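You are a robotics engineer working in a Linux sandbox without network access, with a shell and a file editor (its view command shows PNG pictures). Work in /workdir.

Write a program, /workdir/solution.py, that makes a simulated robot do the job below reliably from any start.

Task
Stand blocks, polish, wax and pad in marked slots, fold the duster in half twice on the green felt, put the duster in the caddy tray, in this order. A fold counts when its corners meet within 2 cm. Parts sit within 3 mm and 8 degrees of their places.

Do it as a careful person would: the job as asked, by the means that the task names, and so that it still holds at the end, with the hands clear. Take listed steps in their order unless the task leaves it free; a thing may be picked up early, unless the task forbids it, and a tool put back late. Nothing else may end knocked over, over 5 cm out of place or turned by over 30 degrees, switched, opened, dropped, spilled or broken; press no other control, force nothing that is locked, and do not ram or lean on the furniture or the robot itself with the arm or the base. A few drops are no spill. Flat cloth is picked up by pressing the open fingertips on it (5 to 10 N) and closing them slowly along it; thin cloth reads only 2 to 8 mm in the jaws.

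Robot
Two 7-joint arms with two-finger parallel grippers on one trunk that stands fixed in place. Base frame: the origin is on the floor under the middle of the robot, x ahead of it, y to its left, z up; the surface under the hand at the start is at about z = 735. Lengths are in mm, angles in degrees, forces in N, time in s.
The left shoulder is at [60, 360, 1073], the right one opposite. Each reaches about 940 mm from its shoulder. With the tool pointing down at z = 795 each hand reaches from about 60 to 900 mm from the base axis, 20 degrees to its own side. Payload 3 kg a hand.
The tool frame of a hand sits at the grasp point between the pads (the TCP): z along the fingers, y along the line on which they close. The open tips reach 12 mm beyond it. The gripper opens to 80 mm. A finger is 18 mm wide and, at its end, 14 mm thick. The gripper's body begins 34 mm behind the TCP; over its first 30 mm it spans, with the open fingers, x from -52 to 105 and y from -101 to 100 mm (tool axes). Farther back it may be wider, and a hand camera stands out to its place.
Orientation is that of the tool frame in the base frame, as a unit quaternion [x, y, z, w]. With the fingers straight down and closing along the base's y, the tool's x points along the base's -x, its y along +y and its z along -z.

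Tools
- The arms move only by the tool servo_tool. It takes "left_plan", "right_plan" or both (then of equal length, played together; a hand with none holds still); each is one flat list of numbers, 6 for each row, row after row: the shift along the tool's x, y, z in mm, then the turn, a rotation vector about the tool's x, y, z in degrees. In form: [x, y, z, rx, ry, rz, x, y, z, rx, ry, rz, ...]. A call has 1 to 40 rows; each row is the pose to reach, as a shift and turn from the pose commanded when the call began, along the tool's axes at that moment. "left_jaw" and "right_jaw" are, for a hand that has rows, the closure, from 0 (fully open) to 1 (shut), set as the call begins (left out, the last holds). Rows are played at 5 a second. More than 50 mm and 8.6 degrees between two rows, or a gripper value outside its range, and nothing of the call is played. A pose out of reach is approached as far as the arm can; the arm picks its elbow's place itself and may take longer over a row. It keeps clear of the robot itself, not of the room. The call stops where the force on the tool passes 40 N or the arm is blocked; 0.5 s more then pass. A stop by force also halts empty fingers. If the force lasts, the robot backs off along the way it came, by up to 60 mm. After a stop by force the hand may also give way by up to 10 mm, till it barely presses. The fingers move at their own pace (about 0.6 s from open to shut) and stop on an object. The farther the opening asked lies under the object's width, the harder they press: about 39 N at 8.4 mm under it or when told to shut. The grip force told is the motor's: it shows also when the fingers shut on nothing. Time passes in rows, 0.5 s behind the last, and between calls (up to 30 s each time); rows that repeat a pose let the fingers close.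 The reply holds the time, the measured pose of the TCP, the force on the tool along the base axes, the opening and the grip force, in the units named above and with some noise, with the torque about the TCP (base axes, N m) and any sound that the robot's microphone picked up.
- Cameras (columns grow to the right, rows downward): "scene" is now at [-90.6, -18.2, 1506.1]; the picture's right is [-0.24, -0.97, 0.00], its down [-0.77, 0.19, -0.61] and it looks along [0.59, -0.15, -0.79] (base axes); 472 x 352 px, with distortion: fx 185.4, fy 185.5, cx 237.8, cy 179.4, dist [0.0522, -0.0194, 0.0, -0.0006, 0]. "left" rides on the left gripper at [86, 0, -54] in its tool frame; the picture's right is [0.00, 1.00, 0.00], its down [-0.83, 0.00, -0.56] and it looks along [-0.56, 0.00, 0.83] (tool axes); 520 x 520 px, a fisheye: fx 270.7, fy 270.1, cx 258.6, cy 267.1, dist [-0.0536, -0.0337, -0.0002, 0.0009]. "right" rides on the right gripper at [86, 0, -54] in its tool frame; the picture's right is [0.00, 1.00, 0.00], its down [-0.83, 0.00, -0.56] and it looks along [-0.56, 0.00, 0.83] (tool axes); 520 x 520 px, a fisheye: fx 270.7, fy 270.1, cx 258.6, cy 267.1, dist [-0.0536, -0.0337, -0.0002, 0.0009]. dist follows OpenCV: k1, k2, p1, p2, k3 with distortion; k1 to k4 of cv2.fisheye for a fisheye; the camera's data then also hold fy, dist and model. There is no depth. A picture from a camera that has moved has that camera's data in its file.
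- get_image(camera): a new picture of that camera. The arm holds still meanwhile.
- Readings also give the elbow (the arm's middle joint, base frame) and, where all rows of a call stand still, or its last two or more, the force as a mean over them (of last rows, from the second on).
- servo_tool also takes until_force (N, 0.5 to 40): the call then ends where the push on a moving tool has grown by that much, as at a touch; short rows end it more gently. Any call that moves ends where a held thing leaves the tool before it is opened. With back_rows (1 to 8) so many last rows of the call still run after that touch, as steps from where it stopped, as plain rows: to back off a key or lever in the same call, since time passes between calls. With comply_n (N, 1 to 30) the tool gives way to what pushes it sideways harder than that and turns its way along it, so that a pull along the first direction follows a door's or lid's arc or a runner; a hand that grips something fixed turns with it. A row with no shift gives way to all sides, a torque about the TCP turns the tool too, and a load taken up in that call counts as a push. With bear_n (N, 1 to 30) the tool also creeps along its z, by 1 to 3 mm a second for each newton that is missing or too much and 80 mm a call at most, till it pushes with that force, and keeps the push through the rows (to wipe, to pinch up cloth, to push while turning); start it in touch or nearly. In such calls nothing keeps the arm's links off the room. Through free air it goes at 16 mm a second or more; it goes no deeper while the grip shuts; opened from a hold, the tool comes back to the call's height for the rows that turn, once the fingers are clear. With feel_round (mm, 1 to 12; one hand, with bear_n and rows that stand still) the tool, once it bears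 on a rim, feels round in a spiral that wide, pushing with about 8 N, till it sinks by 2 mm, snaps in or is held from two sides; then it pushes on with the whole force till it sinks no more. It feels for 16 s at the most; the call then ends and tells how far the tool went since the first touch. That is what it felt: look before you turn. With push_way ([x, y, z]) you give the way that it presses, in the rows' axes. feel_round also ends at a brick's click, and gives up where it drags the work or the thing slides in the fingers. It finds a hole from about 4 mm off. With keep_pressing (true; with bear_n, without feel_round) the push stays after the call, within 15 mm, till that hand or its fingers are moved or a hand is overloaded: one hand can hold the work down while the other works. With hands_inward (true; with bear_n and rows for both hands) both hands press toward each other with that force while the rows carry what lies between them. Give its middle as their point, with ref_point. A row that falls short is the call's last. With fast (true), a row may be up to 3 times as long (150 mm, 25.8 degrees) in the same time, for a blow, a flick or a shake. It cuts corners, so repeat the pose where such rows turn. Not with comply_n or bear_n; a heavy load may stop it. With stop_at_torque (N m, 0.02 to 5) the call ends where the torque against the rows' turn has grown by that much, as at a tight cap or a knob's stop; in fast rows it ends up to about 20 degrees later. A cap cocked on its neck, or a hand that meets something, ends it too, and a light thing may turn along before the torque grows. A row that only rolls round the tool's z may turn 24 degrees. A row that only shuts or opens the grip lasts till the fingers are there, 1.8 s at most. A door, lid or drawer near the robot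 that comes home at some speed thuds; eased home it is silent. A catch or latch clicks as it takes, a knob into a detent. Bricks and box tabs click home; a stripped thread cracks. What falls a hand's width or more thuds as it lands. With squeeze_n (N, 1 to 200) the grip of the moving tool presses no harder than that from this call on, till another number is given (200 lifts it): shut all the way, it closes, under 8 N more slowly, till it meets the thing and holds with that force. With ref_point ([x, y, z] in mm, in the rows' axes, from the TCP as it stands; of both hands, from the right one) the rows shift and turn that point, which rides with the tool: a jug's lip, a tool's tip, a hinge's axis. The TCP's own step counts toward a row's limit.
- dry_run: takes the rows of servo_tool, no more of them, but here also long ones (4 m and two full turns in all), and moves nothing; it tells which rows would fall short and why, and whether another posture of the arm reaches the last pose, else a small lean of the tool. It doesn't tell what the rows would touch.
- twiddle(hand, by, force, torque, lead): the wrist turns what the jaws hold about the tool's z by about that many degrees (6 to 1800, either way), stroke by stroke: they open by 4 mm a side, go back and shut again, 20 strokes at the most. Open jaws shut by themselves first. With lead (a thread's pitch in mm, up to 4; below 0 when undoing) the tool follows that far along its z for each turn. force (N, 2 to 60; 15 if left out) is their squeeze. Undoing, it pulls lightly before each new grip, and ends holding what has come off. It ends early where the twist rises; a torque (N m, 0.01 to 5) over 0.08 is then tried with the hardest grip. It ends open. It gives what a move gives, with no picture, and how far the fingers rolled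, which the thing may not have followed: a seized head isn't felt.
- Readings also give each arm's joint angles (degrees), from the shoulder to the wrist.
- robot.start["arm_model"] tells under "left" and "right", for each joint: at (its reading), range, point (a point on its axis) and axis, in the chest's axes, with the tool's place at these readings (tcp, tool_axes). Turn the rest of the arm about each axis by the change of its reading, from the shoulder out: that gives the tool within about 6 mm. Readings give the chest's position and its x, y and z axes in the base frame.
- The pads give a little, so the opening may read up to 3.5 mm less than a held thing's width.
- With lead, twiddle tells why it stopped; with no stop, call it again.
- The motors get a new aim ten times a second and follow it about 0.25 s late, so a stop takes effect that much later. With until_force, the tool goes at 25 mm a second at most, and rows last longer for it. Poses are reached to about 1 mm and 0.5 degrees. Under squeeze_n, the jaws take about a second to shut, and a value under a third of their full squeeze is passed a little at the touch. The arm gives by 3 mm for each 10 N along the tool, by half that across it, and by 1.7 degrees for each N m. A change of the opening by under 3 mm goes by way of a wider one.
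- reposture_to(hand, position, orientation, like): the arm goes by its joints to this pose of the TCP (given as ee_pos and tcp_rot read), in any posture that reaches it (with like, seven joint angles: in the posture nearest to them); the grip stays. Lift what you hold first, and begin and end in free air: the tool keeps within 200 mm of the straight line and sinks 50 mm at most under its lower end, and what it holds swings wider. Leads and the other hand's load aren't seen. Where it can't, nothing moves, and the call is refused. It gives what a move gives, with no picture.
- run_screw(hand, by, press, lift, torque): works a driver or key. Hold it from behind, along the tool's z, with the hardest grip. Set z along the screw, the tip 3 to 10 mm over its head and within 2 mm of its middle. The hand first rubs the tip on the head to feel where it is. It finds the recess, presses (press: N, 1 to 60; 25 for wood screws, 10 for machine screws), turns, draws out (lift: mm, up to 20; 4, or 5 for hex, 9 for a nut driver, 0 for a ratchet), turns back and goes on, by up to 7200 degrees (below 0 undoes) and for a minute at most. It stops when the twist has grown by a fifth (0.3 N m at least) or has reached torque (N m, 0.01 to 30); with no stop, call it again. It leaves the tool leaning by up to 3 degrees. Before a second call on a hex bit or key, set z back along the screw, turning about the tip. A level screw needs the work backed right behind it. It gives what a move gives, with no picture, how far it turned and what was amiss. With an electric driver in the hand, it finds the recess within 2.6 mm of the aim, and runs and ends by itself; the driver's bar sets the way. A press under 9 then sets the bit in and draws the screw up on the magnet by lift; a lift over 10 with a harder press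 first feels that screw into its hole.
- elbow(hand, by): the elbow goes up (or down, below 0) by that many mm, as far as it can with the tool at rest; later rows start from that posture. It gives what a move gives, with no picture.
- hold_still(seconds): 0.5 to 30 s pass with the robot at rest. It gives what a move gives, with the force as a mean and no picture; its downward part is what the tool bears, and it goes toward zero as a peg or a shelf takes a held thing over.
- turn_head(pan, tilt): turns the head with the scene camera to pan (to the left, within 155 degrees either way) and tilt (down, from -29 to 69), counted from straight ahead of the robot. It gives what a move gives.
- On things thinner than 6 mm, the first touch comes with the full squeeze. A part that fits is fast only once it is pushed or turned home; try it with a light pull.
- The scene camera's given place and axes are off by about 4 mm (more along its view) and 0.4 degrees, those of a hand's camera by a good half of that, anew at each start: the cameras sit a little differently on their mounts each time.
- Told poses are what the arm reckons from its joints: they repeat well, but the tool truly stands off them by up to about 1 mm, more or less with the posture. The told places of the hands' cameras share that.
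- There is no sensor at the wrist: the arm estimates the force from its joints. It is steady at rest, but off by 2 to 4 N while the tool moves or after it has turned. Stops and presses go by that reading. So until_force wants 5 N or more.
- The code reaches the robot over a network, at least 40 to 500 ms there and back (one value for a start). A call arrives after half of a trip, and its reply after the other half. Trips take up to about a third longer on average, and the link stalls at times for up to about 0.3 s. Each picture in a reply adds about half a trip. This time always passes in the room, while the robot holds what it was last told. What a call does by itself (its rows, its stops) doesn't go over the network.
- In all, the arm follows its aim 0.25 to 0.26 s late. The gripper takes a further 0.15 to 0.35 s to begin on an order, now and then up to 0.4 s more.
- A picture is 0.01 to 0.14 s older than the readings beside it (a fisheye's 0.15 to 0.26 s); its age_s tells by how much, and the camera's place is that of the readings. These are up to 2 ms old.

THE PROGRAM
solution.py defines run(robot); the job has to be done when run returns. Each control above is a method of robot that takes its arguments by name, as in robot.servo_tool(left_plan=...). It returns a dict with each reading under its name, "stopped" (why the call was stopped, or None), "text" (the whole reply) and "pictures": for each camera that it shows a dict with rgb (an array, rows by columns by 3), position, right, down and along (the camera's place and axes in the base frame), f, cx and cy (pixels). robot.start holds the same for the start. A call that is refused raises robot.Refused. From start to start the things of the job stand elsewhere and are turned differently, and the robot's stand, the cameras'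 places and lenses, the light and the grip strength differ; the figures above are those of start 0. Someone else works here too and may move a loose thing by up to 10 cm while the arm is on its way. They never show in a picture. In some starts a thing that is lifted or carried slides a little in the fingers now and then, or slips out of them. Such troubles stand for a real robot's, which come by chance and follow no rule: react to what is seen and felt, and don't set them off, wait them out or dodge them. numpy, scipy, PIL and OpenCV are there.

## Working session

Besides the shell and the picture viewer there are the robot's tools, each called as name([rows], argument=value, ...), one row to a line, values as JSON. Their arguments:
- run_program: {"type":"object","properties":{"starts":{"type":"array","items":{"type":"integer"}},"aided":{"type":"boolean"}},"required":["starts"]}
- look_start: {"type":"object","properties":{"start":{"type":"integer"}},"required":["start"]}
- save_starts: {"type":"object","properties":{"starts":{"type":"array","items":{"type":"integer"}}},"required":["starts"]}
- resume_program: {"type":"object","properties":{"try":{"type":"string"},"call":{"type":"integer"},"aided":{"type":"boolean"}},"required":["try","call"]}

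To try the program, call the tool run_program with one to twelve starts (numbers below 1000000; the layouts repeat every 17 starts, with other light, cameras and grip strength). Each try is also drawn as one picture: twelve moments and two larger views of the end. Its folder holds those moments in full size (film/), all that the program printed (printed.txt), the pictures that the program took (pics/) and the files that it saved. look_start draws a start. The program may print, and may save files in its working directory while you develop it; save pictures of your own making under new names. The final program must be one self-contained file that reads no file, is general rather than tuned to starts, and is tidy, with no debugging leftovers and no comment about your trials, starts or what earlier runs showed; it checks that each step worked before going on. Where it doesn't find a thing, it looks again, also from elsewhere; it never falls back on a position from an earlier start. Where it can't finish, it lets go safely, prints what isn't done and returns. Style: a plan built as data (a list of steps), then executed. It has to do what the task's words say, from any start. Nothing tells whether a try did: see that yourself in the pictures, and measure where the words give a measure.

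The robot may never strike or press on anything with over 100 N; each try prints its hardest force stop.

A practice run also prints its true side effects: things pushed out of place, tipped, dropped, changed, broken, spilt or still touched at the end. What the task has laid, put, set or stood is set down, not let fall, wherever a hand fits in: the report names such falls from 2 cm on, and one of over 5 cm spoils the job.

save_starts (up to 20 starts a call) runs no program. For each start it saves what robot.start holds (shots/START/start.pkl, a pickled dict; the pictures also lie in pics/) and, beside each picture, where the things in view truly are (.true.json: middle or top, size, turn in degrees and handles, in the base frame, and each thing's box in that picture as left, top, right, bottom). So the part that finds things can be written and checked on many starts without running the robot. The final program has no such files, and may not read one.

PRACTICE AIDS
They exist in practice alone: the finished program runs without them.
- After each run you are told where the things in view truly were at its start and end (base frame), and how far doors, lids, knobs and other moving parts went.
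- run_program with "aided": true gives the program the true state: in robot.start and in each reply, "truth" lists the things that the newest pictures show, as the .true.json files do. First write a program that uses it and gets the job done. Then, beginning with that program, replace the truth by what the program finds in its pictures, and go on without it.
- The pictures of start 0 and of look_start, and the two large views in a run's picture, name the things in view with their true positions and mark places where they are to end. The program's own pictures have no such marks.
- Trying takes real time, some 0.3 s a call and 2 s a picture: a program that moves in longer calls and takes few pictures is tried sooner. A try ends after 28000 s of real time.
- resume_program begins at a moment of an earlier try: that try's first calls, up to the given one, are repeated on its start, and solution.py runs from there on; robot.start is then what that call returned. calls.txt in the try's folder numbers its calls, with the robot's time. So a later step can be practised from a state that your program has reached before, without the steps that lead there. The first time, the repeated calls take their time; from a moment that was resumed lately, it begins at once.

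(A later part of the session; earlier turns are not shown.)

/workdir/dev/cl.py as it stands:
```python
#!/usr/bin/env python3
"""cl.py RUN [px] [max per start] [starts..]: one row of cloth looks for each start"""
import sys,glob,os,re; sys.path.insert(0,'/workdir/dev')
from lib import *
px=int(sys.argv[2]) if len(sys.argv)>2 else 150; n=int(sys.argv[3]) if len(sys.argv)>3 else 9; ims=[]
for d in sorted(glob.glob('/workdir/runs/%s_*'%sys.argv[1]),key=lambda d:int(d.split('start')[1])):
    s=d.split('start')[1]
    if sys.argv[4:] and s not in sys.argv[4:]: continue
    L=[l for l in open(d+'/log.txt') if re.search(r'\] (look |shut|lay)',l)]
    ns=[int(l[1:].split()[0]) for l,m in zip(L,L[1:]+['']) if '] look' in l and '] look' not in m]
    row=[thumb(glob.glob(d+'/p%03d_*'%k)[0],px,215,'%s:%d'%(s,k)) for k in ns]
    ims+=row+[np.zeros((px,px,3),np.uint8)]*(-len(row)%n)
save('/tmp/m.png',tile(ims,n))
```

run_program(starts=[52,53,54,55,56,57,58,59,60,61,62,63], aided=true)

```text
start 52: the program ran to its end; ended at 996 s after 464 calls; force stops 0; side effects: none; picture: runs/080_start52/film.png
truly, at the start (base frame, mm): purple sanding block middle [453.0, 259.0, 765.0], turned 79.0 degrees; red sanding block middle [464.0, 142.0, 765.0], turned 8.0 degrees; orange sanding block middle [413.0, -77.0, 767.0], turned -95.0 degrees; green sanding block middle [396.0, 45.0, 767.0], turned -146.0 degrees; blue sanding block middle [422.0, -21.0, 767.0], turned 113.0 degrees; polish bottle middle [375.0, 228.0, 782.0], turned 15.0 degrees; wax tin middle [539.0, 147.0, 762.0], turned 169.0 degrees; buffing pad middle [395.0, 139.0, 773.0], turned -69.0 degrees; duster middle [753.0, 128.0, 753.0], its own corners [[717.0, 229.0, 738.0],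 [801.0, 218.0, 747.0], [753.0, 29.0, 736.0], [654.0, 111.0, 736.0]], 25% lying open; green felt top [514.0, -106.0, 737.0], turned 90.0 degrees; caddy tray top [626.0, -436.0, 741.0], turned -90.0 degrees; finishing caddy middle [542.0, -436.0, 752.0], turned -90.0 degrees; door lever middle [922.0, 462.0, 1021.0], turned to -0.0 degrees (shut 0.0, open 40.0)
truly, at the end (base frame, mm): purple sanding block middle [393.0, -342.0, 773.0], turned 90.0 degrees; red sanding block middle [392.0, -389.0, 773.0], turned -90.0 degrees; orange sanding block middle [392.0, -436.0, 773.0], turned -89.0 degrees; green sanding block middle [392.0, -483.0, 773.0], turned 90.0 degrees; blue sanding block middle [393.0, -529.0, 773.0], turned 90.0 degrees; polish bottle middle [471.0, -359.0, 790.0], turned 15.0 degrees; wax tin middle [471.0, -436.0, 770.0], turned 170.0 degrees; buffing pad middle [471.0, -514.0, 781.0], turned -69.0 degrees; duster middle [584.0, -81.0, 740.0], its own corners [[442.0, -218.0, 738.0], [637.0, -223.0, 739.0], [655.0, 67.0, 738.0], [470.0, 42.0, 738.0]], 76% lying open; green felt top [514.0, -106.0, 737.0], turned 90.0 degrees; caddy tray top [626.0, -436.0, 741.0], turned -90.0 degrees; finishing caddy middle [542.0, -436.0, 752.0], turned -90.0 degrees
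truly, parts that move: door lever turns from 0 (shut) to 40 (open) degrees: -0 at the start, -0 to -0 on the way, -0 at the end
CRASH TimeoutError('cloth time limit') (2135, '_guard')

start 53: the program ran to its end; ended at 940 s after 447 calls; force stops 0; side effects: none; picture: runs/080_start53/film.png
truly, at the start (base frame, mm): purple sanding block middle [501.0, -39.0, 767.0], turned -116.0 degrees; red sanding block middle [495.0, 107.0, 765.0], turned 143.0 degrees; orange sanding block middle [694.0, -54.0, 767.0], turned -133.0 degrees; green sanding block middle [432.0, 131.0, 765.0], turned -3.0 degrees; blue sanding block middle [377.0, 137.0, 765.0], turned -162.0 degrees; polish bottle middle [534.0, 186.0, 782.0], turned -176.0 degrees; wax tin middle [466.0, 273.0, 762.0], turned -158.0 degrees; buffing pad middle [555.0, 26.0, 775.0], turned -104.0 degrees; duster middle [803.0, 161.0, 752.0], its own corners [[732.0, 242.0, 736.0], [822.0, 262.0, 744.0], [817.0, 65.0, 736.0], [710.0, 168.0, 741.0]], 28% lying open; green felt top [564.0, -106.0, 737.0], turned 90.0 degrees; caddy tray top [676.0, -436.0, 741.0], turned -90.0 degrees; finishing caddy middle [592.0, -436.0, 752.0], turned -90.0 degrees
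truly, at the end (base frame, mm): purple sanding block middle [442.0, -342.0, 773.0], turned -90.0 degrees; red sanding block middle [442.0, -389.0, 773.0], turned 90.0 degrees; orange sanding block middle [442.0, -436.0, 773.0], turned -90.0 degrees; green sanding block middle [442.0, -483.0, 773.0], turned -90.0 degrees; blue sanding block middle [442.0, -530.0, 773.0], turned -89.0 degrees; polish bottle middle [521.0, -358.0, 790.0], turned -176.0 degrees; wax tin middle [521.0, -436.0, 770.0], turned -158.0 degrees; buffing pad middle [521.0, -515.0, 781.0], turned -103.0 degrees; duster middle [612.0, -75.0, 738.0], its own corners [[704.0, -224.0, 749.0], [465.0, -215.0, 738.0], [475.0, 77.0, 738.0], [701.0, 64.0, 746.0]], 89% lying open; green felt top [564.0, -106.0, 737.0], turned 90.0 degrees; caddy tray top [676.0, -436.0, 741.0], turned -90.0 degrees; finishing caddy middle [592.0, -436.0, 752.0], turned -90.0 degrees
Failed to fold the duster in half: the corners of the first fold do not meet.
Failed to fold the duster in half: the corners of the first fold do not meet.
CRASH TimeoutError('cloth time limit') (2135, '_guard')

start 54: the program ran to its end; ended at 938 s after 404 calls; force stops 1, the hardest at 40 N; side effects: none; picture: runs/080_start54/film.png
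truly, at the start (base frame, mm): purple sanding block middle [643.0, -58.0, 767.0], turned 175.0 degrees; red sanding block middle [353.0, 168.0, 765.0], turned 54.0 degrees; orange sanding block middle [430.0, 109.0, 765.0], turned 38.0 degrees; green sanding block middle [441.0, 188.0, 765.0], turned -105.0 degrees; blue sanding block middle [364.0, 78.0, 765.0], turned 165.0 degrees; polish bottle middle [544.0, 196.0, 782.0], turned 39.0 degrees; wax tin middle [499.0, 101.0, 762.0], turned 86.0 degrees; buffing pad middle [536.0, -92.0, 775.0], turned 122.0 degrees; duster middle [754.0, 56.0, 752.0], its own corners [[688.0, 139.0, 739.0], [772.0, 150.0, 736.0], [756.0, -31.0, 736.0], [670.0, 10.0, 738.0]], 26% lying open; green felt top [514.0, -156.0, 737.0], turned 90.0 degrees; caddy tray top [626.0, -486.0, 741.0], turned -90.0 degrees; finishing caddy middle [542.0, -486.0, 752.0], turned -90.0 degrees
truly, at the end (base frame, mm): purple sanding block middle [393.0, -391.0, 773.0], turned 90.0 degrees; red sanding block middle [392.0, -438.0, 773.0], turned 90.0 degrees; orange sanding block middle [392.0, -486.0, 773.0], turned 90.0 degrees; green sanding block middle [392.0, -532.0, 773.0], turned -90.0 degrees; polish bottle middle [471.0, -407.0, 790.0], turned 39.0 degrees; wax tin middle [471.0, -486.0, 770.0], turned 86.0 degrees; buffing pad middle [471.0, -564.0, 781.0], turned 123.0 degrees; duster middle [621.0, -123.0, 741.0], its own corners [[599.0, 28.0, 738.0], [555.0, 16.0, 738.0], [511.0, -256.0, 739.0], [572.0, -259.0, 738.0]], 53% lying open; green felt top [514.0, -156.0, 737.0], turned 90.0 degrees; caddy tray top [626.0, -486.0, 741.0], turned -90.0 degrees; finishing caddy middle [542.0, -486.0, 752.0], turned -90.0 degrees
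truly, parts that move: door lever turns from 0 (shut) to 40 (open) degrees: -0 at the start, -0 to -0 on the way, -0 at the end
Failed to fold the duster in half: the corners of the first fold do not meet.
Failed to fold the duster in half: the corners of the first fold do not meet.
CRASH TimeoutError('cloth time limit') (2135, '_guard')

start 55: the program ran to its end; ended at 932 s after 425 calls; force stops 0; side effects: none; picture: runs/080_start55/film.png
truly, at the start (base frame, mm): purple sanding block middle [336.0, 137.0, 765.0], turned 4.0 degrees; red sanding block middle [459.0, 110.0, 765.0], turned 147.0 degrees; orange sanding block middle [533.0, 113.0, 765.0], turned 74.0 degrees; green sanding block middle [307.0, 223.0, 765.0], turned -150.0 degrees; blue sanding block middle [397.0, 117.0, 765.0], turned 22.0 degrees; polish bottle middle [421.0, 239.0, 782.0], turned 91.0 degrees; wax tin middle [535.0, 170.0, 762.0], turned -102.0 degrees; buffing pad middle [352.0, 28.0, 775.0], turned 10.0 degrees; duster middle [670.0, 108.0, 751.0], its own corners [[597.0, 179.0, 740.0], [685.0, 197.0, 736.0], [668.0, 49.0, 736.0], [594.0, 54.0, 738.0]], 24% lying open; green felt top [464.0, -106.0, 737.0], turned 90.0 degrees; caddy tray top [576.0, -436.0, 741.0], turned -90.0 degrees; door lever middle [872.0, 461.0, 1021.0], turned to -0.0 degrees (shut 0.0, open 40.0); finishing caddy middle [492.0, -436.0, 752.0], turned -90.0 degrees
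truly, at the end (base frame, mm): purple sanding block middle [342.0, -343.0, 773.0], turned -90.0 degrees; red sanding block middle [342.0, -389.0, 773.0], turned 90.0 degrees; orange sanding block middle [343.0, -435.0, 773.0], turned 90.0 degrees; green sanding block middle [342.0, -483.0, 773.0], turned 90.0 degrees; blue sanding block middle [342.0, -529.0, 773.0], turned -90.0 degrees; polish bottle middle [421.0, -359.0, 790.0], turned 91.0 degrees; wax tin middle [421.0, -437.0, 770.0], turned -102.0 degrees; buffing pad middle [421.0, -514.0, 781.0], turned 10.0 degrees; duster middle [454.0, -86.0, 739.0], its own corners [[522.0, 61.0, 738.0], [520.0, -225.0, 741.0], [522.0, -230.0, 738.0], [521.0, 61.0, 738.0]], 49% lying open; green felt top [464.0, -106.0, 737.0], turned 90.0 degrees; caddy tray top [576.0, -436.0, 741.0], turned -90.0 degrees; finishing caddy middle [492.0, -436.0, 752.0], turned -90.0 degrees
truly, parts that move: door lever turns from 0 (shut) to 40 (open) degrees: -0 at the start, -0 to -0 on the way, -0 at the end
Failed to fold the duster in half: the corners of the first fold do not meet.
CRASH TimeoutError('cloth time limit') (2135, '_guard')

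start 56: the program ran to its end; ended at 589 s after 277 calls; force stops 0; side effects: none; picture: runs/080_start56/film.png
truly, at the start (base frame, mm): purple sanding block middle [350.0, 288.0, 765.0], turned 142.0 degrees; red sanding block middle [363.0, 6.0, 767.0], turned -132.0 degrees; orange sanding block middle [386.0, 96.0, 767.0], turned -68.0 degrees; green sanding block middle [445.0, 261.0, 765.0], turned -101.0 degrees; blue sanding block middle [362.0, 212.0, 765.0], turned -18.0 degrees; polish bottle middle [569.0, 281.0, 782.0], turned -148.0 degrees; wax tin middle [550.0, 202.0, 762.0], turned 34.0 degrees; buffing pad middle [416.0, 202.0, 773.0], turned -87.0 degrees; duster middle [731.0, 172.0, 750.0], its own corners [[668.0, 201.0, 736.0], [706.0, 272.0, 741.0], [779.0, 92.0, 736.0], [670.0, 134.0, 736.0]], 26% lying open; green felt top [514.0, -56.0, 737.0], turned 90.0 degrees; caddy tray top [626.0, -386.0, 741.0], turned -90.0 degrees; door lever middle [922.0, 511.0, 1021.0], turned to -0.0 degrees (shut 0.0, open 40.0); finishing caddy middle [542.0, -386.0, 752.0], turned -90.0 degrees
truly, at the end (base frame, mm): purple sanding block middle [392.0, -292.0, 773.0], turned 90.0 degrees; red sanding block middle [391.0, -339.0, 773.0], turned -90.0 degrees; orange sanding block middle [392.0, -386.0, 773.0], turned -90.0 degrees; green sanding block middle [392.0, -432.0, 773.0], turned -90.0 degrees; blue sanding block middle [392.0, -480.0, 773.0], turned -90.0 degrees; polish bottle middle [585.0, 72.0, 755.0], turned -63.0 degrees; wax tin middle [550.0, 202.0, 762.0], turned 34.0 degrees; buffing pad middle [416.0, 202.0, 773.0], turned -87.0 degrees; duster middle [731.0, 172.0, 750.0], its own corners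 [[668.0, 201.0, 736.0], [706.0, 272.0, 741.0], [779.0, 92.0, 736.0], [670.0, 134.0, 736.0]], 26% lying open; green felt top [514.0, -56.0, 737.0], turned 90.0 degrees; caddy tray top [626.0, -386.0, 741.0], turned -90.0 degrees; finishing caddy middle [542.0, -386.0, 752.0], turned -90.0 degrees; blue work t-shirt middle [479.0, -799.0, 785.0], its own corners (two of the hem, then the upper outer ends) [[436.0, -897.0, 741.0], [455.0, -865.0, 740.0], [519.0, -895.0, 769.0], [504.0, -895.0, 743.0]], the middle of its top edge [501.0, -740.0, 818.0], 12% lying open; washing basket middle [485.0, -795.0, 777.0], turned 180.0 degrees
truly, parts that move: door lever turns from 0 (shut) to 40 (open) degrees: -0 at the start, -0 to -0 on the way, -0 at the end
Failed to stand the polish in its slot: the polish is nowhere to be seen.
Failed to stand the polish in its slot: the polish is nowhere to be seen.
Failed to stand the polish in its slot: the polish is nowhere to be seen.
Failed to stand the polish in its slot: the polish is nowhere to be seen.
Failed to stand the polish in its slot: the polish is nowhere to be seen.
Failed to stand the polish in its slot: the polish is nowhere to be seen.
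Failed to stand the polish in its slot: the polish is nowhere to be seen.
Not done: stand the polish in its slot.
Not done: stand the wax in its slot.
Not done: stand the pad in its slot.
Not done: spread the duster on the felt.
Not done: fold the duster in half.
Not done: fold the duster in half again.
Not done: put the duster in the tray.

start 57: the program ran to its end; ended at 1117 s after 538 calls; force stops 0; side effects: none; picture: runs/080_start57/film.png
truly, at the start (base frame, mm): purple sanding block middle [469.0, 210.0, 765.0], turned -27.0 degrees; red sanding block middle [333.0, 209.0, 765.0], turned -158.0 degrees; orange sanding block middle [507.0, 52.0, 767.0], turned 106.0 degrees; green sanding block middle [577.0, 293.0, 765.0], turned 170.0 degrees; blue sanding block middle [464.0, -14.0, 767.0], turned -150.0 degrees; polish bottle middle [513.0, 300.0, 782.0], turned -78.0 degrees; wax tin middle [579.0, 198.0, 762.0], turned -159.0 degrees; buffing pad middle [408.0, 298.0, 773.0], turned 161.0 degrees; duster middle [750.0, 211.0, 751.0], its own corners [[669.0, 294.0, 736.0], [746.0, 308.0, 741.0], [794.0, 108.0, 736.0], [662.0, 193.0, 741.0]], 26% lying open; green felt top [514.0, -56.0, 737.0], turned 90.0 degrees; caddy tray top [626.0, -386.0, 741.0], turned -90.0 degrees; door lever middle [922.0, 512.0, 1021.0], turned to -0.0 degrees (shut 0.0, open 40.0); finishing caddy middle [542.0, -386.0, 752.0], turned -90.0 degrees
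truly, at the end (base frame, mm): purple sanding block middle [392.0, -292.0, 773.0], turned -90.0 degrees; red sanding block middle [391.0, -338.0, 773.0], turned 90.0 degrees; orange sanding block middle [393.0, -386.0, 773.0], turned 90.0 degrees; green sanding block middle [393.0, -433.0, 773.0], turned 90.0 degrees; blue sanding block middle [392.0, -479.0, 773.0], turned -90.0 degrees; polish bottle middle [472.0, -309.0, 790.0], turned -78.0 degrees; wax tin middle [471.0, -387.0, 770.0], turned -162.0 degrees; buffing pad middle [471.0, -464.0, 781.0], turned 161.0 degrees; duster middle [499.0, -42.0, 739.0], its own corners [[563.0, 105.0, 738.0], [560.0, -190.0, 738.0], [570.0, -191.0, 739.0], [565.0, 97.0, 747.0]], 50% lying open; green felt top [514.0, -56.0, 737.0], turned 90.0 degrees; caddy tray top [626.0, -386.0, 741.0], turned -90.0 degrees; finishing caddy middle [542.0, -386.0, 752.0], turned -90.0 degrees
truly, parts that move: door lever turns from 0 (shut) to 40 (open) degrees: -0 at the start, -0 to -0 on the way, -0 at the end
Failed to fold the duster in half: the corners of the first fold do not meet.
CRASH TimeoutError('cloth time limit') (2135, '_guard')

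start 58: the program ran to its end; ended at 988 s after 434 calls; force stops 0; side effects: none; picture: runs/080_start58/film.png
truly, at the start (base frame, mm): purple sanding block middle [439.0, 9.0, 767.0], turned 112.0 degrees; red sanding block middle [386.0, 312.0, 765.0], turned -84.0 degrees; orange sanding block middle [430.0, 191.0, 765.0], turned 70.0 degrees; green sanding block middle [613.0, 90.0, 767.0], turned 9.0 degrees; blue sanding block middle [402.0, 254.0, 765.0], turned 56.0 degrees; polish bottle middle [506.0, 222.0, 782.0], turned -86.0 degrees; wax tin middle [485.0, 295.0, 762.0], turned -162.0 degrees; buffing pad middle [403.0, 74.0, 775.0], turned 58.0 degrees; duster middle [738.0, 214.0, 750.0], its own corners [[668.0, 256.0, 736.0], [725.0, 311.0, 736.0], [766.0, 134.0, 736.0], [676.0, 130.0, 736.0]], 25% lying open; green felt top [514.0, -56.0, 737.0], turned 90.0 degrees; caddy tray top [626.0, -386.0, 741.0], turned -90.0 degrees; finishing caddy middle [542.0, -386.0, 752.0], turned -90.0 degrees; door lever middle [922.0, 512.0, 1021.0], turned to -0.0 degrees (shut 0.0, open 40.0)
truly, at the end (base frame, mm): purple sanding block middle [391.0, -292.0, 773.0], turned 90.0 degrees; red sanding block middle [392.0, -339.0, 773.0], turned -90.0 degrees; orange sanding block middle [392.0, -386.0, 773.0], turned 91.0 degrees; green sanding block middle [392.0, -432.0, 773.0], turned -90.0 degrees; blue sanding block middle [392.0, -480.0, 773.0], turned 91.0 degrees; polish bottle middle [471.0, -309.0, 790.0], turned -85.0 degrees; wax tin middle [471.0, -386.0, 770.0], turned -169.0 degrees; buffing pad middle [472.0, -465.0, 781.0], turned 58.0 degrees; duster middle [605.0, -29.0, 740.0], its own corners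 [[514.0, -173.0, 748.0], [578.0, -159.0, 740.0], [570.0, 119.0, 738.0], [507.0, 117.0, 738.0]], 60% lying open; green felt top [514.0, -56.0, 737.0], turned 90.0 degrees; caddy tray top [626.0, -386.0, 741.0], turned -90.0 degrees; finishing caddy middle [542.0, -386.0, 752.0], turned -90.0 degrees
truly, parts that move: door lever turns from 0 (shut) to 40 (open) degrees: -0 at the start, -0 to -0 on the way, -0 at the end
Failed to fold the duster in half: the corners of the first fold do not meet.
CRASH TimeoutError('cloth time limit') (2135, '_guard')

start 59: the program ran to its end; ended at 280 s after 142 calls; force stops 0; side effects: none; picture: runs/080_start59/film.png
truly, at the start (base frame, mm): purple sanding block middle [515.0, 131.0, 765.0], turned 112.0 degrees; red sanding block middle [372.0, 80.0, 765.0], turned 175.0 degrees; orange sanding block middle [437.0, 70.0, 765.0], turned -103.0 degrees; green sanding block middle [461.0, -35.0, 767.0], turned 120.0 degrees; blue sanding block middle [668.0, -35.0, 767.0], turned -112.0 degrees; polish bottle middle [662.0, 186.0, 782.0], turned -52.0 degrees; wax tin middle [626.0, 94.0, 762.0], turned 32.0 degrees; buffing pad middle [567.0, -64.0, 775.0], turned 69.0 degrees; duster middle [772.0, 54.0, 752.0], its own corners [[701.0, 139.0, 745.0], [786.0, 149.0, 736.0], [788.0, -40.0, 736.0], [682.0, 38.0, 736.0]], 26% lying open; green felt top [564.0, -156.0, 737.0], turned 90.0 degrees; caddy tray top [676.0, -486.0, 741.0], turned -90.0 degrees; finishing caddy middle [592.0, -486.0, 752.0], turned -90.0 degrees
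truly, at the end (base frame, mm): purple sanding block middle [441.0, -392.0, 773.0], turned 90.0 degrees; red sanding block middle [442.0, -439.0, 773.0], turned 90.0 degrees; orange sanding block middle [442.0, -485.0, 773.0], turned -90.0 degrees; green sanding block middle [442.0, -533.0, 773.0], turned 90.0 degrees; blue sanding block middle [442.0, -580.0, 773.0], turned -90.0 degrees; polish bottle middle [551.0, -288.0, 755.0], turned -1.0 degrees; wax tin middle [626.0, 94.0, 762.0], turned 32.0 degrees; buffing pad middle [567.0, -64.0, 775.0], turned 69.0 degrees; duster middle [772.0, 54.0, 752.0], its own corners [[701.0, 139.0, 745.0], [786.0, 149.0, 736.0], [788.0, -40.0, 736.0], [682.0, 38.0, 736.0]], 26% lying open; green felt top [564.0, -156.0, 737.0], turned 90.0 degrees; caddy tray top [676.0, -486.0, 741.0], turned -90.0 degrees; finishing caddy middle [592.0, -486.0, 752.0], turned -90.0 degrees; blue work t-shirt middle [529.0, -899.0, 785.0], its own corners (two of the hem, then the upper outer ends) [[486.0, -997.0, 741.0], [505.0, -965.0, 740.0], [569.0, -995.0, 769.0], [554.0, -995.0, 743.0]], the middle of its top edge [551.0, -840.0, 818.0], 12% lying open; washing basket middle [535.0, -895.0, 777.0], turned 180.0 degrees
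Failed to stand the polish in its slot: the polish is nowhere to be seen.
Failed to stand the polish in its slot: no hand can get at the polish.
Failed to stand the polish in its slot: no hand can get at the polish.
Failed to stand the polish in its slot: no hand can get at the polish.
Failed to stand the polish in its slot: no hand can get at the polish.
Failed to stand the polish in its slot: no hand can get at the polish.
Failed to stand the polish in its slot: no hand can get at the polish.
Not done: stand the polish in its slot.
Not done: stand the wax in its slot.
Not done: stand the pad in its slot.
Not done: spread the duster on the felt.
Not done: fold the duster in half.
Not done: fold the duster in half again.
Not done: put the duster in the tray.

start 60: the program ran to its end; ended at 1065 s after 503 calls; force stops 5, the hardest at 40 N; side effects: none; picture: runs/080_start60/film.png
truly, at the start (base frame, mm): purple sanding block middle [393.0, 41.0, 767.0], turned 11.0 degrees; red sanding block middle [567.0, 193.0, 765.0], turned 150.0 degrees; orange sanding block middle [454.0, 271.0, 765.0], turned -173.0 degrees; green sanding block middle [417.0, 148.0, 765.0], turned -68.0 degrees; blue sanding block middle [352.0, 112.0, 767.0], turned 22.0 degrees; polish bottle middle [589.0, 264.0, 782.0], turned -179.0 degrees; wax tin middle [555.0, 14.0, 764.0], turned -127.0 degrees; buffing pad middle [342.0, 267.0, 773.0], turned -147.0 degrees; duster middle [753.0, 173.0, 750.0], its own corners [[685.0, 246.0, 736.0], [768.0, 266.0, 741.0], [788.0, 73.0, 736.0], [672.0, 134.0, 737.0]], 26% lying open; green felt top [514.0, -56.0, 737.0], turned 90.0 degrees; caddy tray top [626.0, -386.0, 741.0], turned -90.0 degrees;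 finishing caddy middle [542.0, -386.0, 752.0], turned -90.0 degrees; door lever middle [922.0, 512.0, 1021.0], turned to -0.0 degrees (shut 0.0, open 40.0)
truly, at the end (base frame, mm): purple sanding block middle [392.0, -292.0, 773.0], turned -90.0 degrees; red sanding block middle [392.0, -339.0, 773.0], turned 90.0 degrees; orange sanding block middle [391.0, -386.0, 773.0], turned 90.0 degrees; green sanding block middle [392.0, -433.0, 773.0], turned -90.0 degrees; blue sanding block middle [393.0, -479.0, 773.0], turned -89.0 degrees; polish bottle middle [471.0, -308.0, 790.0], turned 165.0 degrees; wax tin middle [472.0, -386.0, 770.0], turned -127.0 degrees; buffing pad middle [472.0, -464.0, 781.0], turned -147.0 degrees; duster middle [564.0, -44.0, 739.0], its own corners [[655.0, 107.0, 747.0], [633.0, -160.0, 744.0], [436.0, -200.0, 738.0], [422.0, 86.0, 748.0]], 86% lying open; green felt top [514.0, -56.0, 737.0], turned 90.0 degrees; caddy tray top [626.0, -386.0, 741.0], turned -90.0 degrees; finishing caddy middle [542.0, -386.0, 752.0], turned -90.0 degrees
truly, parts that move: door lever turns from 0 (shut) to 40 (open) degrees: -0 at the start, -0 to -0 on the way, -0 at the end
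CRASH TimeoutError('cloth time limit') (2135, '_guard')

start 61: the program ran to its end; ended at 1078 s after 729 calls; force stops 0; side effects: none; picture: runs/080_start61/film.png
truly, at the start (base frame, mm): purple sanding block middle [474.0, 218.0, 765.0], turned -129.0 degrees; red sanding block middle [305.0, 164.0, 765.0], turned 21.0 degrees; orange sanding block middle [409.0, 230.0, 765.0], turned -162.0 degrees; green sanding block middle [359.0, 227.0, 765.0], turned 18.0 degrees; blue sanding block middle [398.0, 36.0, 767.0], turned -60.0 degrees; polish bottle middle [376.0, 149.0, 782.0], turned 29.0 degrees; wax tin middle [452.0, 148.0, 762.0], turned 79.0 degrees; buffing pad middle [557.0, -80.0, 775.0], turned 86.0 degrees; duster middle [687.0, 145.0, 752.0], its own corners [[641.0, 222.0, 737.0], [730.0, 231.0, 743.0], [677.0, 57.0, 736.0], [599.0, 133.0, 736.0]], 25% lying open; green felt top [464.0, -106.0, 737.0], turned 90.0 degrees; caddy tray top [576.0, -436.0, 741.0], turned -90.0 degrees; finishing caddy middle [492.0, -436.0, 752.0], turned -90.0 degrees
truly, at the end (base frame, mm): purple sanding block middle [343.0, -342.0, 773.0], turned -90.0 degrees; red sanding block middle [342.0, -389.0, 773.0], turned -89.0 degrees; orange sanding block middle [343.0, -436.0, 773.0], turned -90.0 degrees; green sanding block middle [342.0, -483.0, 773.0], turned -91.0 degrees; blue sanding block middle [343.0, -530.0, 773.0], turned -90.0 degrees; polish bottle middle [404.0, -360.0, 806.0], turned 25.0 degrees; wax tin middle [452.0, 148.0, 762.0], turned 79.0 degrees; buffing pad middle [557.0, -80.0, 775.0], turned 86.0 degrees; duster middle [687.0, 145.0, 752.0], its own corners [[641.0, 222.0, 737.0], [730.0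, 231.0, 743.0], [677.0, 57.0, 736.0], [599.0, 133.0, 736.0]], 25% lying open; green felt top [464.0, -106.0, 737.0], turned 90.0 degrees; caddy tray top [576.0, -436.0, 741.0], turned -90.0 degrees; finishing caddy middle [492.0, -436.0, 752.0], turned -90.0 degrees; blue work t-shirt middle [429.0, -848.0, 785.0], its own corners (two of the hem, then the upper outer ends) [[386.0, -947.0, 741.0], [405.0, -915.0, 740.0], [469.0, -945.0, 769.0], [455.0, -945.0, 743.0]], the middle of its top edge [451.0, -790.0, 818.0], 12% lying open; washing basket middle [435.0, -845.0, 777.0], turned -180.0 degrees
Failed to stand the polish in its slot: no hand can get at the polish.
Failed to stand the polish in its slot: no hand can get at the polish.
Failed to stand the polish in its slot: no hand can get at the polish.
Failed to stand the polish in its slot: no hand can get at the polish.
Failed to stand the polish in its slot: no hand can get at the polish.
Failed to stand the polish in its slot: no hand can get at the polish.
Failed to stand the polish in its slot: no hand can get at the polish.
Not done: stand the polish in its slot.
Not done: stand the wax in its slot.
Not done: stand the pad in its slot.
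Not done: spread the duster on the felt.
Not done: fold the duster in half.
Not done: fold the duster in half again.
Not done: put the duster in the tray.

start 62: the program ran to its end; ended at 1024 s after 451 calls; force stops 19, the hardest at 40 N; side effects: none; picture: runs/080_start62/film.png
truly, at the start (base frame, mm): purple sanding block middle [378.0, 11.0, 767.0], turned 9.0 degrees; red sanding block middle [509.0, 240.0, 765.0], turned -142.0 degrees; orange sanding block middle [416.0, 278.0, 765.0], turned 173.0 degrees; green sanding block middle [484.0, 55.0, 767.0], turned 94.0 degrees; blue sanding block middle [489.0, 173.0, 765.0], turned -102.0 degrees; polish bottle middle [570.0, 246.0, 782.0], turned -79.0 degrees; wax tin middle [401.0, 190.0, 762.0], turned 154.0 degrees; buffing pad middle [311.0, 202.0, 773.0], turned -74.0 degrees; duster middle [684.0, 223.0, 752.0], its own corners [[621.0, 304.0, 736.0], [705.0, 322.0, 746.0], [693.0, 132.0, 736.0], [584.0, 206.0, 736.0]], 26% lying open; green felt top [464.0, -56.0, 737.0], turned 90.0 degrees; caddy tray top [576.0, -386.0, 741.0], turned -90.0 degrees; finishing caddy middle [492.0, -386.0, 752.0], turned -90.0 degrees
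truly, at the end (base frame, mm): purple sanding block middle [341.0, -293.0, 773.0], turned -90.0 degrees; red sanding block middle [342.0, -339.0, 773.0], turned 90.0 degrees; orange sanding block middle [343.0, -387.0, 773.0], turned 90.0 degrees; green sanding block middle [342.0, -434.0, 773.0], turned 90.0 degrees; blue sanding block middle [341.0, -480.0, 773.0], turned 90.0 degrees; polish bottle middle [421.0, -308.0, 790.0], turned -79.0 degrees; wax tin middle [421.0, -387.0, 770.0], turned 131.0 degrees; buffing pad middle [421.0, -464.0, 781.0], turned -80.0 degrees; duster middle [585.0, -29.0, 741.0], its own corners [[464.0, -149.0, 738.0], [536.0, 123.0, 738.0], [568.0, 124.0, 738.0], [525.0, -169.0, 738.0]], 50% lying open; green felt top [464.0, -56.0, 737.0], turned 90.0 degrees; caddy tray top [576.0, -386.0, 741.0], turned -90.0 degrees; finishing caddy middle [492.0, -386.0, 752.0], turned -90.0 degrees
Failed to fold the duster in half: the corners of the first fold do not meet.
Failed to fold the duster in half: the corners of the first fold do not meet.
CRASH TimeoutError('cloth time limit') (2135, '_guard')

start 63: the program ran to its end; ended at 245 s after 123 calls; force stops 0; side effects: none; picture: runs/080_start63/film.png
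truly, at the start (base frame, mm): purple sanding block middle [583.0, -57.0, 767.0], turned 124.0 degrees; red sanding block middle [527.0, 90.0, 765.0], turned 53.0 degrees; orange sanding block middle [281.0, 64.0, 765.0], turned -139.0 degrees; green sanding block middle [306.0, -72.0, 767.0], turned -172.0 degrees; blue sanding block middle [435.0, 172.0, 765.0], turned -121.0 degrees; polish bottle middle [527.0, -121.0, 784.0], turned -158.0 degrees; wax tin middle [399.0, 98.0, 762.0], turned -66.0 degrees; buffing pad middle [349.0, -4.0, 775.0], turned -73.0 degrees; duster middle [718.0, 95.0, 751.0], its own corners [[634.0, 149.0, 744.0], [710.0, 194.0, 738.0], [763.0, 4.0, 736.0], [652.0, 46.0, 737.0]], 28% lying open; green felt top [464.0, -156.0, 737.0], turned 90.0 degrees; caddy tray top [576.0, -486.0, 741.0], turned -90.0 degrees; finishing caddy middle [492.0, -486.0, 752.0], turned -90.0 degrees; door lever middle [872.0, 412.0, 1021.0], turned to -0.0 degrees (shut 0.0, open 40.0)
truly, at the end (base frame, mm): purple sanding block middle [405.0, -354.0, 760.0], turned 89.0 degrees; red sanding block middle [342.0, -439.0, 773.0], turned 90.0 degrees; orange sanding block middle [342.0, -486.0, 773.0], turned 90.0 degrees; green sanding block middle [342.0, -533.0, 773.0], turned 91.0 degrees; blue sanding block middle [343.0, -580.0, 773.0], turned -89.0 degrees; polish bottle middle [527.0, -121.0, 784.0], turned -158.0 degrees; wax tin middle [399.0, 98.0, 762.0], turned -66.0 degrees; buffing pad middle [349.0, -4.0, 775.0], turned -73.0 degrees; duster middle [718.0, 95.0, 751.0], its own corners [[634.0, 149.0, 744.0], [710.0, 194.0, 738.0], [763.0, 4.0, 736.0], [652.0, 46.0, 737.0]], 28% lying open; green felt top [464.0, -156.0, 737.0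], turned 90.0 degrees; caddy tray top [576.0, -486.0, 741.0], turned -90.0 degrees; finishing caddy middle [492.0, -486.0, 752.0], turned -90.0 degrees; blue work t-shirt middle [429.0, -898.0, 785.0], its own corners (two of the hem, then the upper outer ends) [[386.0, -997.0, 741.0], [405.0, -965.0, 740.0], [469.0, -995.0, 769.0], [455.0, -995.0, 743.0]], the middle of its top edge [451.0, -840.0, 818.0], 12% lying open; washing basket middle [435.0, -895.0, 777.0], turned -180.0 degrees
truly, parts that move: door lever turns from 0 (shut) to 40 (open) degrees: -0 at the start, -0 to -0 on the way, -0 at the end
Failed to stand the sanding blocks in their slots: no hand can get at the purple block.
Failed to stand the sanding blocks in their slots: no hand can get at the purple block.
Failed to stand the sanding blocks in their slots: no hand can get at the purple block.
Failed to stand the sanding blocks in their slots: no hand can get at the purple block.
Failed to stand the sanding blocks in their slots: no hand can get at the purple block.
Failed to stand the sanding blocks in their slots: no hand can get at the purple block.
Failed to stand the sanding blocks in their slots: no hand can get at the purple block.
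Not done: stand the sanding blocks in their slots.
Not done: stand the polish in its slot.
Not done: stand the wax in its slot.
Not done: stand the pad in its slot.
Not done: spread the duster on the felt.
Not done: fold the duster in half.
Not done: fold the duster in half again.
Not done: put the duster in the tray.
```

```bash
cd /workdir/dev; ./cl.py 080 140 14; ./sm.py 080 | sed 's/ the corners of the//g; s/CRASH TimeoutError[^<]*//' | cut -c1-620
```

```text
080_start52 996s w1922: slip@122 PARTS@200(373s) j2.0 j0.0 j2.0 j2.0/2.0 t204 j2.0/2.0 t206 meet@299 j2.0 j2.3 meet@344 j2.0/1.7 t179 j2.6/2.0 t168 j2.0 j2.2 j0.0/2.0 j2.0 t235 CRASH@464 !@464 <175 338 282 201 190 138|284 219 315 141 >
080_start53 940s w1860: PARTS@165(320s) j6.5 j6.1 j4.2 j0.0 j1.9 j2.3/1.9 t177 j2.3/1.9 t235 FLAT@287 j1.9/1.9 !@307  first fold do not meet.<1 296 297 291 292 5|273 132 296 148 > j1.9/1.9 t248 j1.9/1.9 t243 FLAT@357 j1.9/1.9 !@377  first fold do not meet.<4 297 295 297 295 4|276 132 298 149 > j3.4/5.7 j11.0 j2.7 t248 j1.9/1.9 t243 CRASH@447 !@447 <33 291 294 296 299 8|297 133 310 126 >
080_start54 938s w1944: PARTS@145(308s) j2.4 j1.9 j1.9/12.2 j2.7 t143 meet@213 j1.6/1.9 t207 j0.0/1.9 j1.9 t237 FLAT@278 j1.9/1.9 !@298  first fold do not meet.<7 292 289 293 290 1|274 129 290 145 > FORCE@307 j1.9/1.9 t250 j1.9/1.9 t246 FLAT@348 j1.9/1.9 !@368  first fold do not meet.<36 314 286 292 264 23|276 129 288 157 > j5.1/1.9 j3.5 t243 CRASH@404 !@404 <36 314 286 292 264 22|298 140 295 156 >
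080_start55 932s w1956: PARTS@162(311s) j3.0 j1.8 j1.9 j2.1 j1.9/1.8 t226 j1.9/8.4 j2.1 t168 j2.4/2.5 t165 j1.9 j2.7 j2.1/1.9 t286 j1.9/1.9 t240 FLAT@401 j1.9/1.9 !@421  first fold do not meet.<286 291 6 1 286 291|278 135 290 146 > CRASH@425 !@425 <286 291 6 1 286 291|278 135 290 146 >
080_start56 587s w728: slip@116 !@141  the polish is nowhere to be seen.<|> !@163  the polish is nowhere to be seen.<|> !@185  the polish is nowhere to be seen.<|> !@207  the polish is nowhere to be seen.<|> !@229  the polish is nowhere to be seen.<|> !@251  the polish is nowhere to be seen.<|> !@275  the polish is nowhere to be seen.<|> !@276  stand the polish in its slot.<|> !@276  stand the wax in its slot.<|> !@276  stand the pad in its slot.<|> !@276  spread the duster on the felt.<|> !@276  fold the duster in half.<|> !@276  fold the duster in half again.<|> !@276  put the duster in the tray.<|>
080_start57 1116s w2151: slip@222 PARTS@269(476s) j5.6 j2.6 j0.0 j2.0 j0.0/2.3 j2.6 t169 meet@358 j2.3/2.0 t170 j2.0/3.0 t204 j2.0 j2.6 j2.0/2.0 t148 meet@462 j2.0/2.0 t199 j2.0/2.0 t231 FLAT@514 j2.0/2.0 !@534  first fold do not meet.<295 296 10 12 287 288|279 136 301 147 > CRASH@538 !@538 <295 296 10 12 287 288|279 136 301 147 >
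080_start58 987s w2013: PARTS@179(365s) j5.1 j11.1 j3.0 j10.5 j2.4 j2.1 j2.7 j3.9 j2.7 j2.1 j1.8 j2.1/2.1 t247 FLAT@388 j2.1/2.1 !@408  first fold do not meet.<14 290 281 293 284 4|271 134 290 147 > j2.1/1.8 t250 CRASH@434 !@434 <14 290 281 293 284 4|299 149 293 149 >
080_start59 276s w362: slip@110 !@132  the polish is nowhere to be seen.<|> !@140  no hand can get at the polish.<|> !@141  no hand can get at the polish.<|> !@141  no hand can get at the polish.<|> !@141  no hand can get at the polish.<|> !@141  no hand can get at the polish.<|> !@141  no hand can get at the polish.<|> !@141  stand the polish in its slot.<|> !@141  stand the wax in its slot.<|> !@141  stand the pad in its slot.<|> !@141  spread the duster on the felt.<|> !@141  fold the duster in half.<|> !@141  fold the duster in half again.<|> !@141  put the duster in the tray.<|>
080_start60 1065s w2103: PARTS@239(443s) j3.0 j1.9 j0.0/1.9 j0.0 slip@309 j1.9 t156 j0.0/1.9 j0.0 j1.9 t242 j2.3/1.9 t194 FORCE@396 FORCE@398 j0.0 FORCE@404 FORCE@405 FORCE@408 j1.9 j1.9 j1.9 j6.8 j2.7 j1.9/1.9 t233 CRASH@503 !@503 <282 329 124 118 277 277|285 172 300 182 >
080_start61 1075s w1481: slip@40 slip@646 !@727  no hand can get at the polish.<|> !@728  no hand can get at the polish.<|> !@728  no hand can get at the polish.<|> !@728  no hand can get at the polish.<|> !@728  no hand can get at the polish.<|> !@728  no hand can get at the polish.<|> !@728  no hand can get at the polish.<|> !@728  stand the polish in its slot.<|> !@728  stand the wax in its slot.<|> !@728  stand the pad in its slot.<|> !@728  spread the duster on the felt.<|> !@728  fold the duster in half.<|> !@728  fold the duster in half again.<|> !@728  put the duster in the tray.<|>
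080_start62 1024s w2114: slip@149 PARTS@175(382s) j2.5 j0.0 slip@215 j2.2 j0.0/2.0 j1.6 t140 meet@251 FORCE@262 FORCE@263 FORCE@264 FORCE@266 j1.8/1.8 t228 FORCE@284 FORCE@285 FORCE@286 FORCE@287 j1.6/0.0 FORCE@293 FORCE@294 FORCE@295 FORCE@296 FORCE@297 j0.0 FORCE@303 FORCE@304 FORCE@305 FORCE@306 FORCE@307 FORCE@308 j2.0 t238 FLAT@324 j1.8/1.8 !@344  first fold do not meet.<294 295 7 7 298 299|280 137 300 150 > j1.8/3.1 t245 j1.8/1.8 t246 FLAT@394 j1.8/1.8 !@414  first fold do not meet.<298 294 10 6 297 293|281 136 297 144 > j5.2/1.8 j2.9 t253 CRASH@451 !@451 <298 294 10 6 297 293|305 150 295 146 >
080_start63 243s w316: slip@72 slip@86 !@121  no hand can get at the purple block.<|> !@122  no hand can get at the purple block.<|> !@122  no hand can get at the purple block.<|> !@122  no hand can get at the purple block.<|> !@122  no hand can get at the purple block.<|> !@122  no hand can get at the purple block.<|> !@122  no hand can get at the purple block.<|> !@122  stand the sanding blocks in their slots.<|> !@122  stand the polish in its slot.<|> !@122  stand the wax in its slot.<|> !@122  stand the pad in its slot.<|> !@122  spread the duster on the felt.<|> !@122  fold the duster in half.<|> !@122  fold
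```

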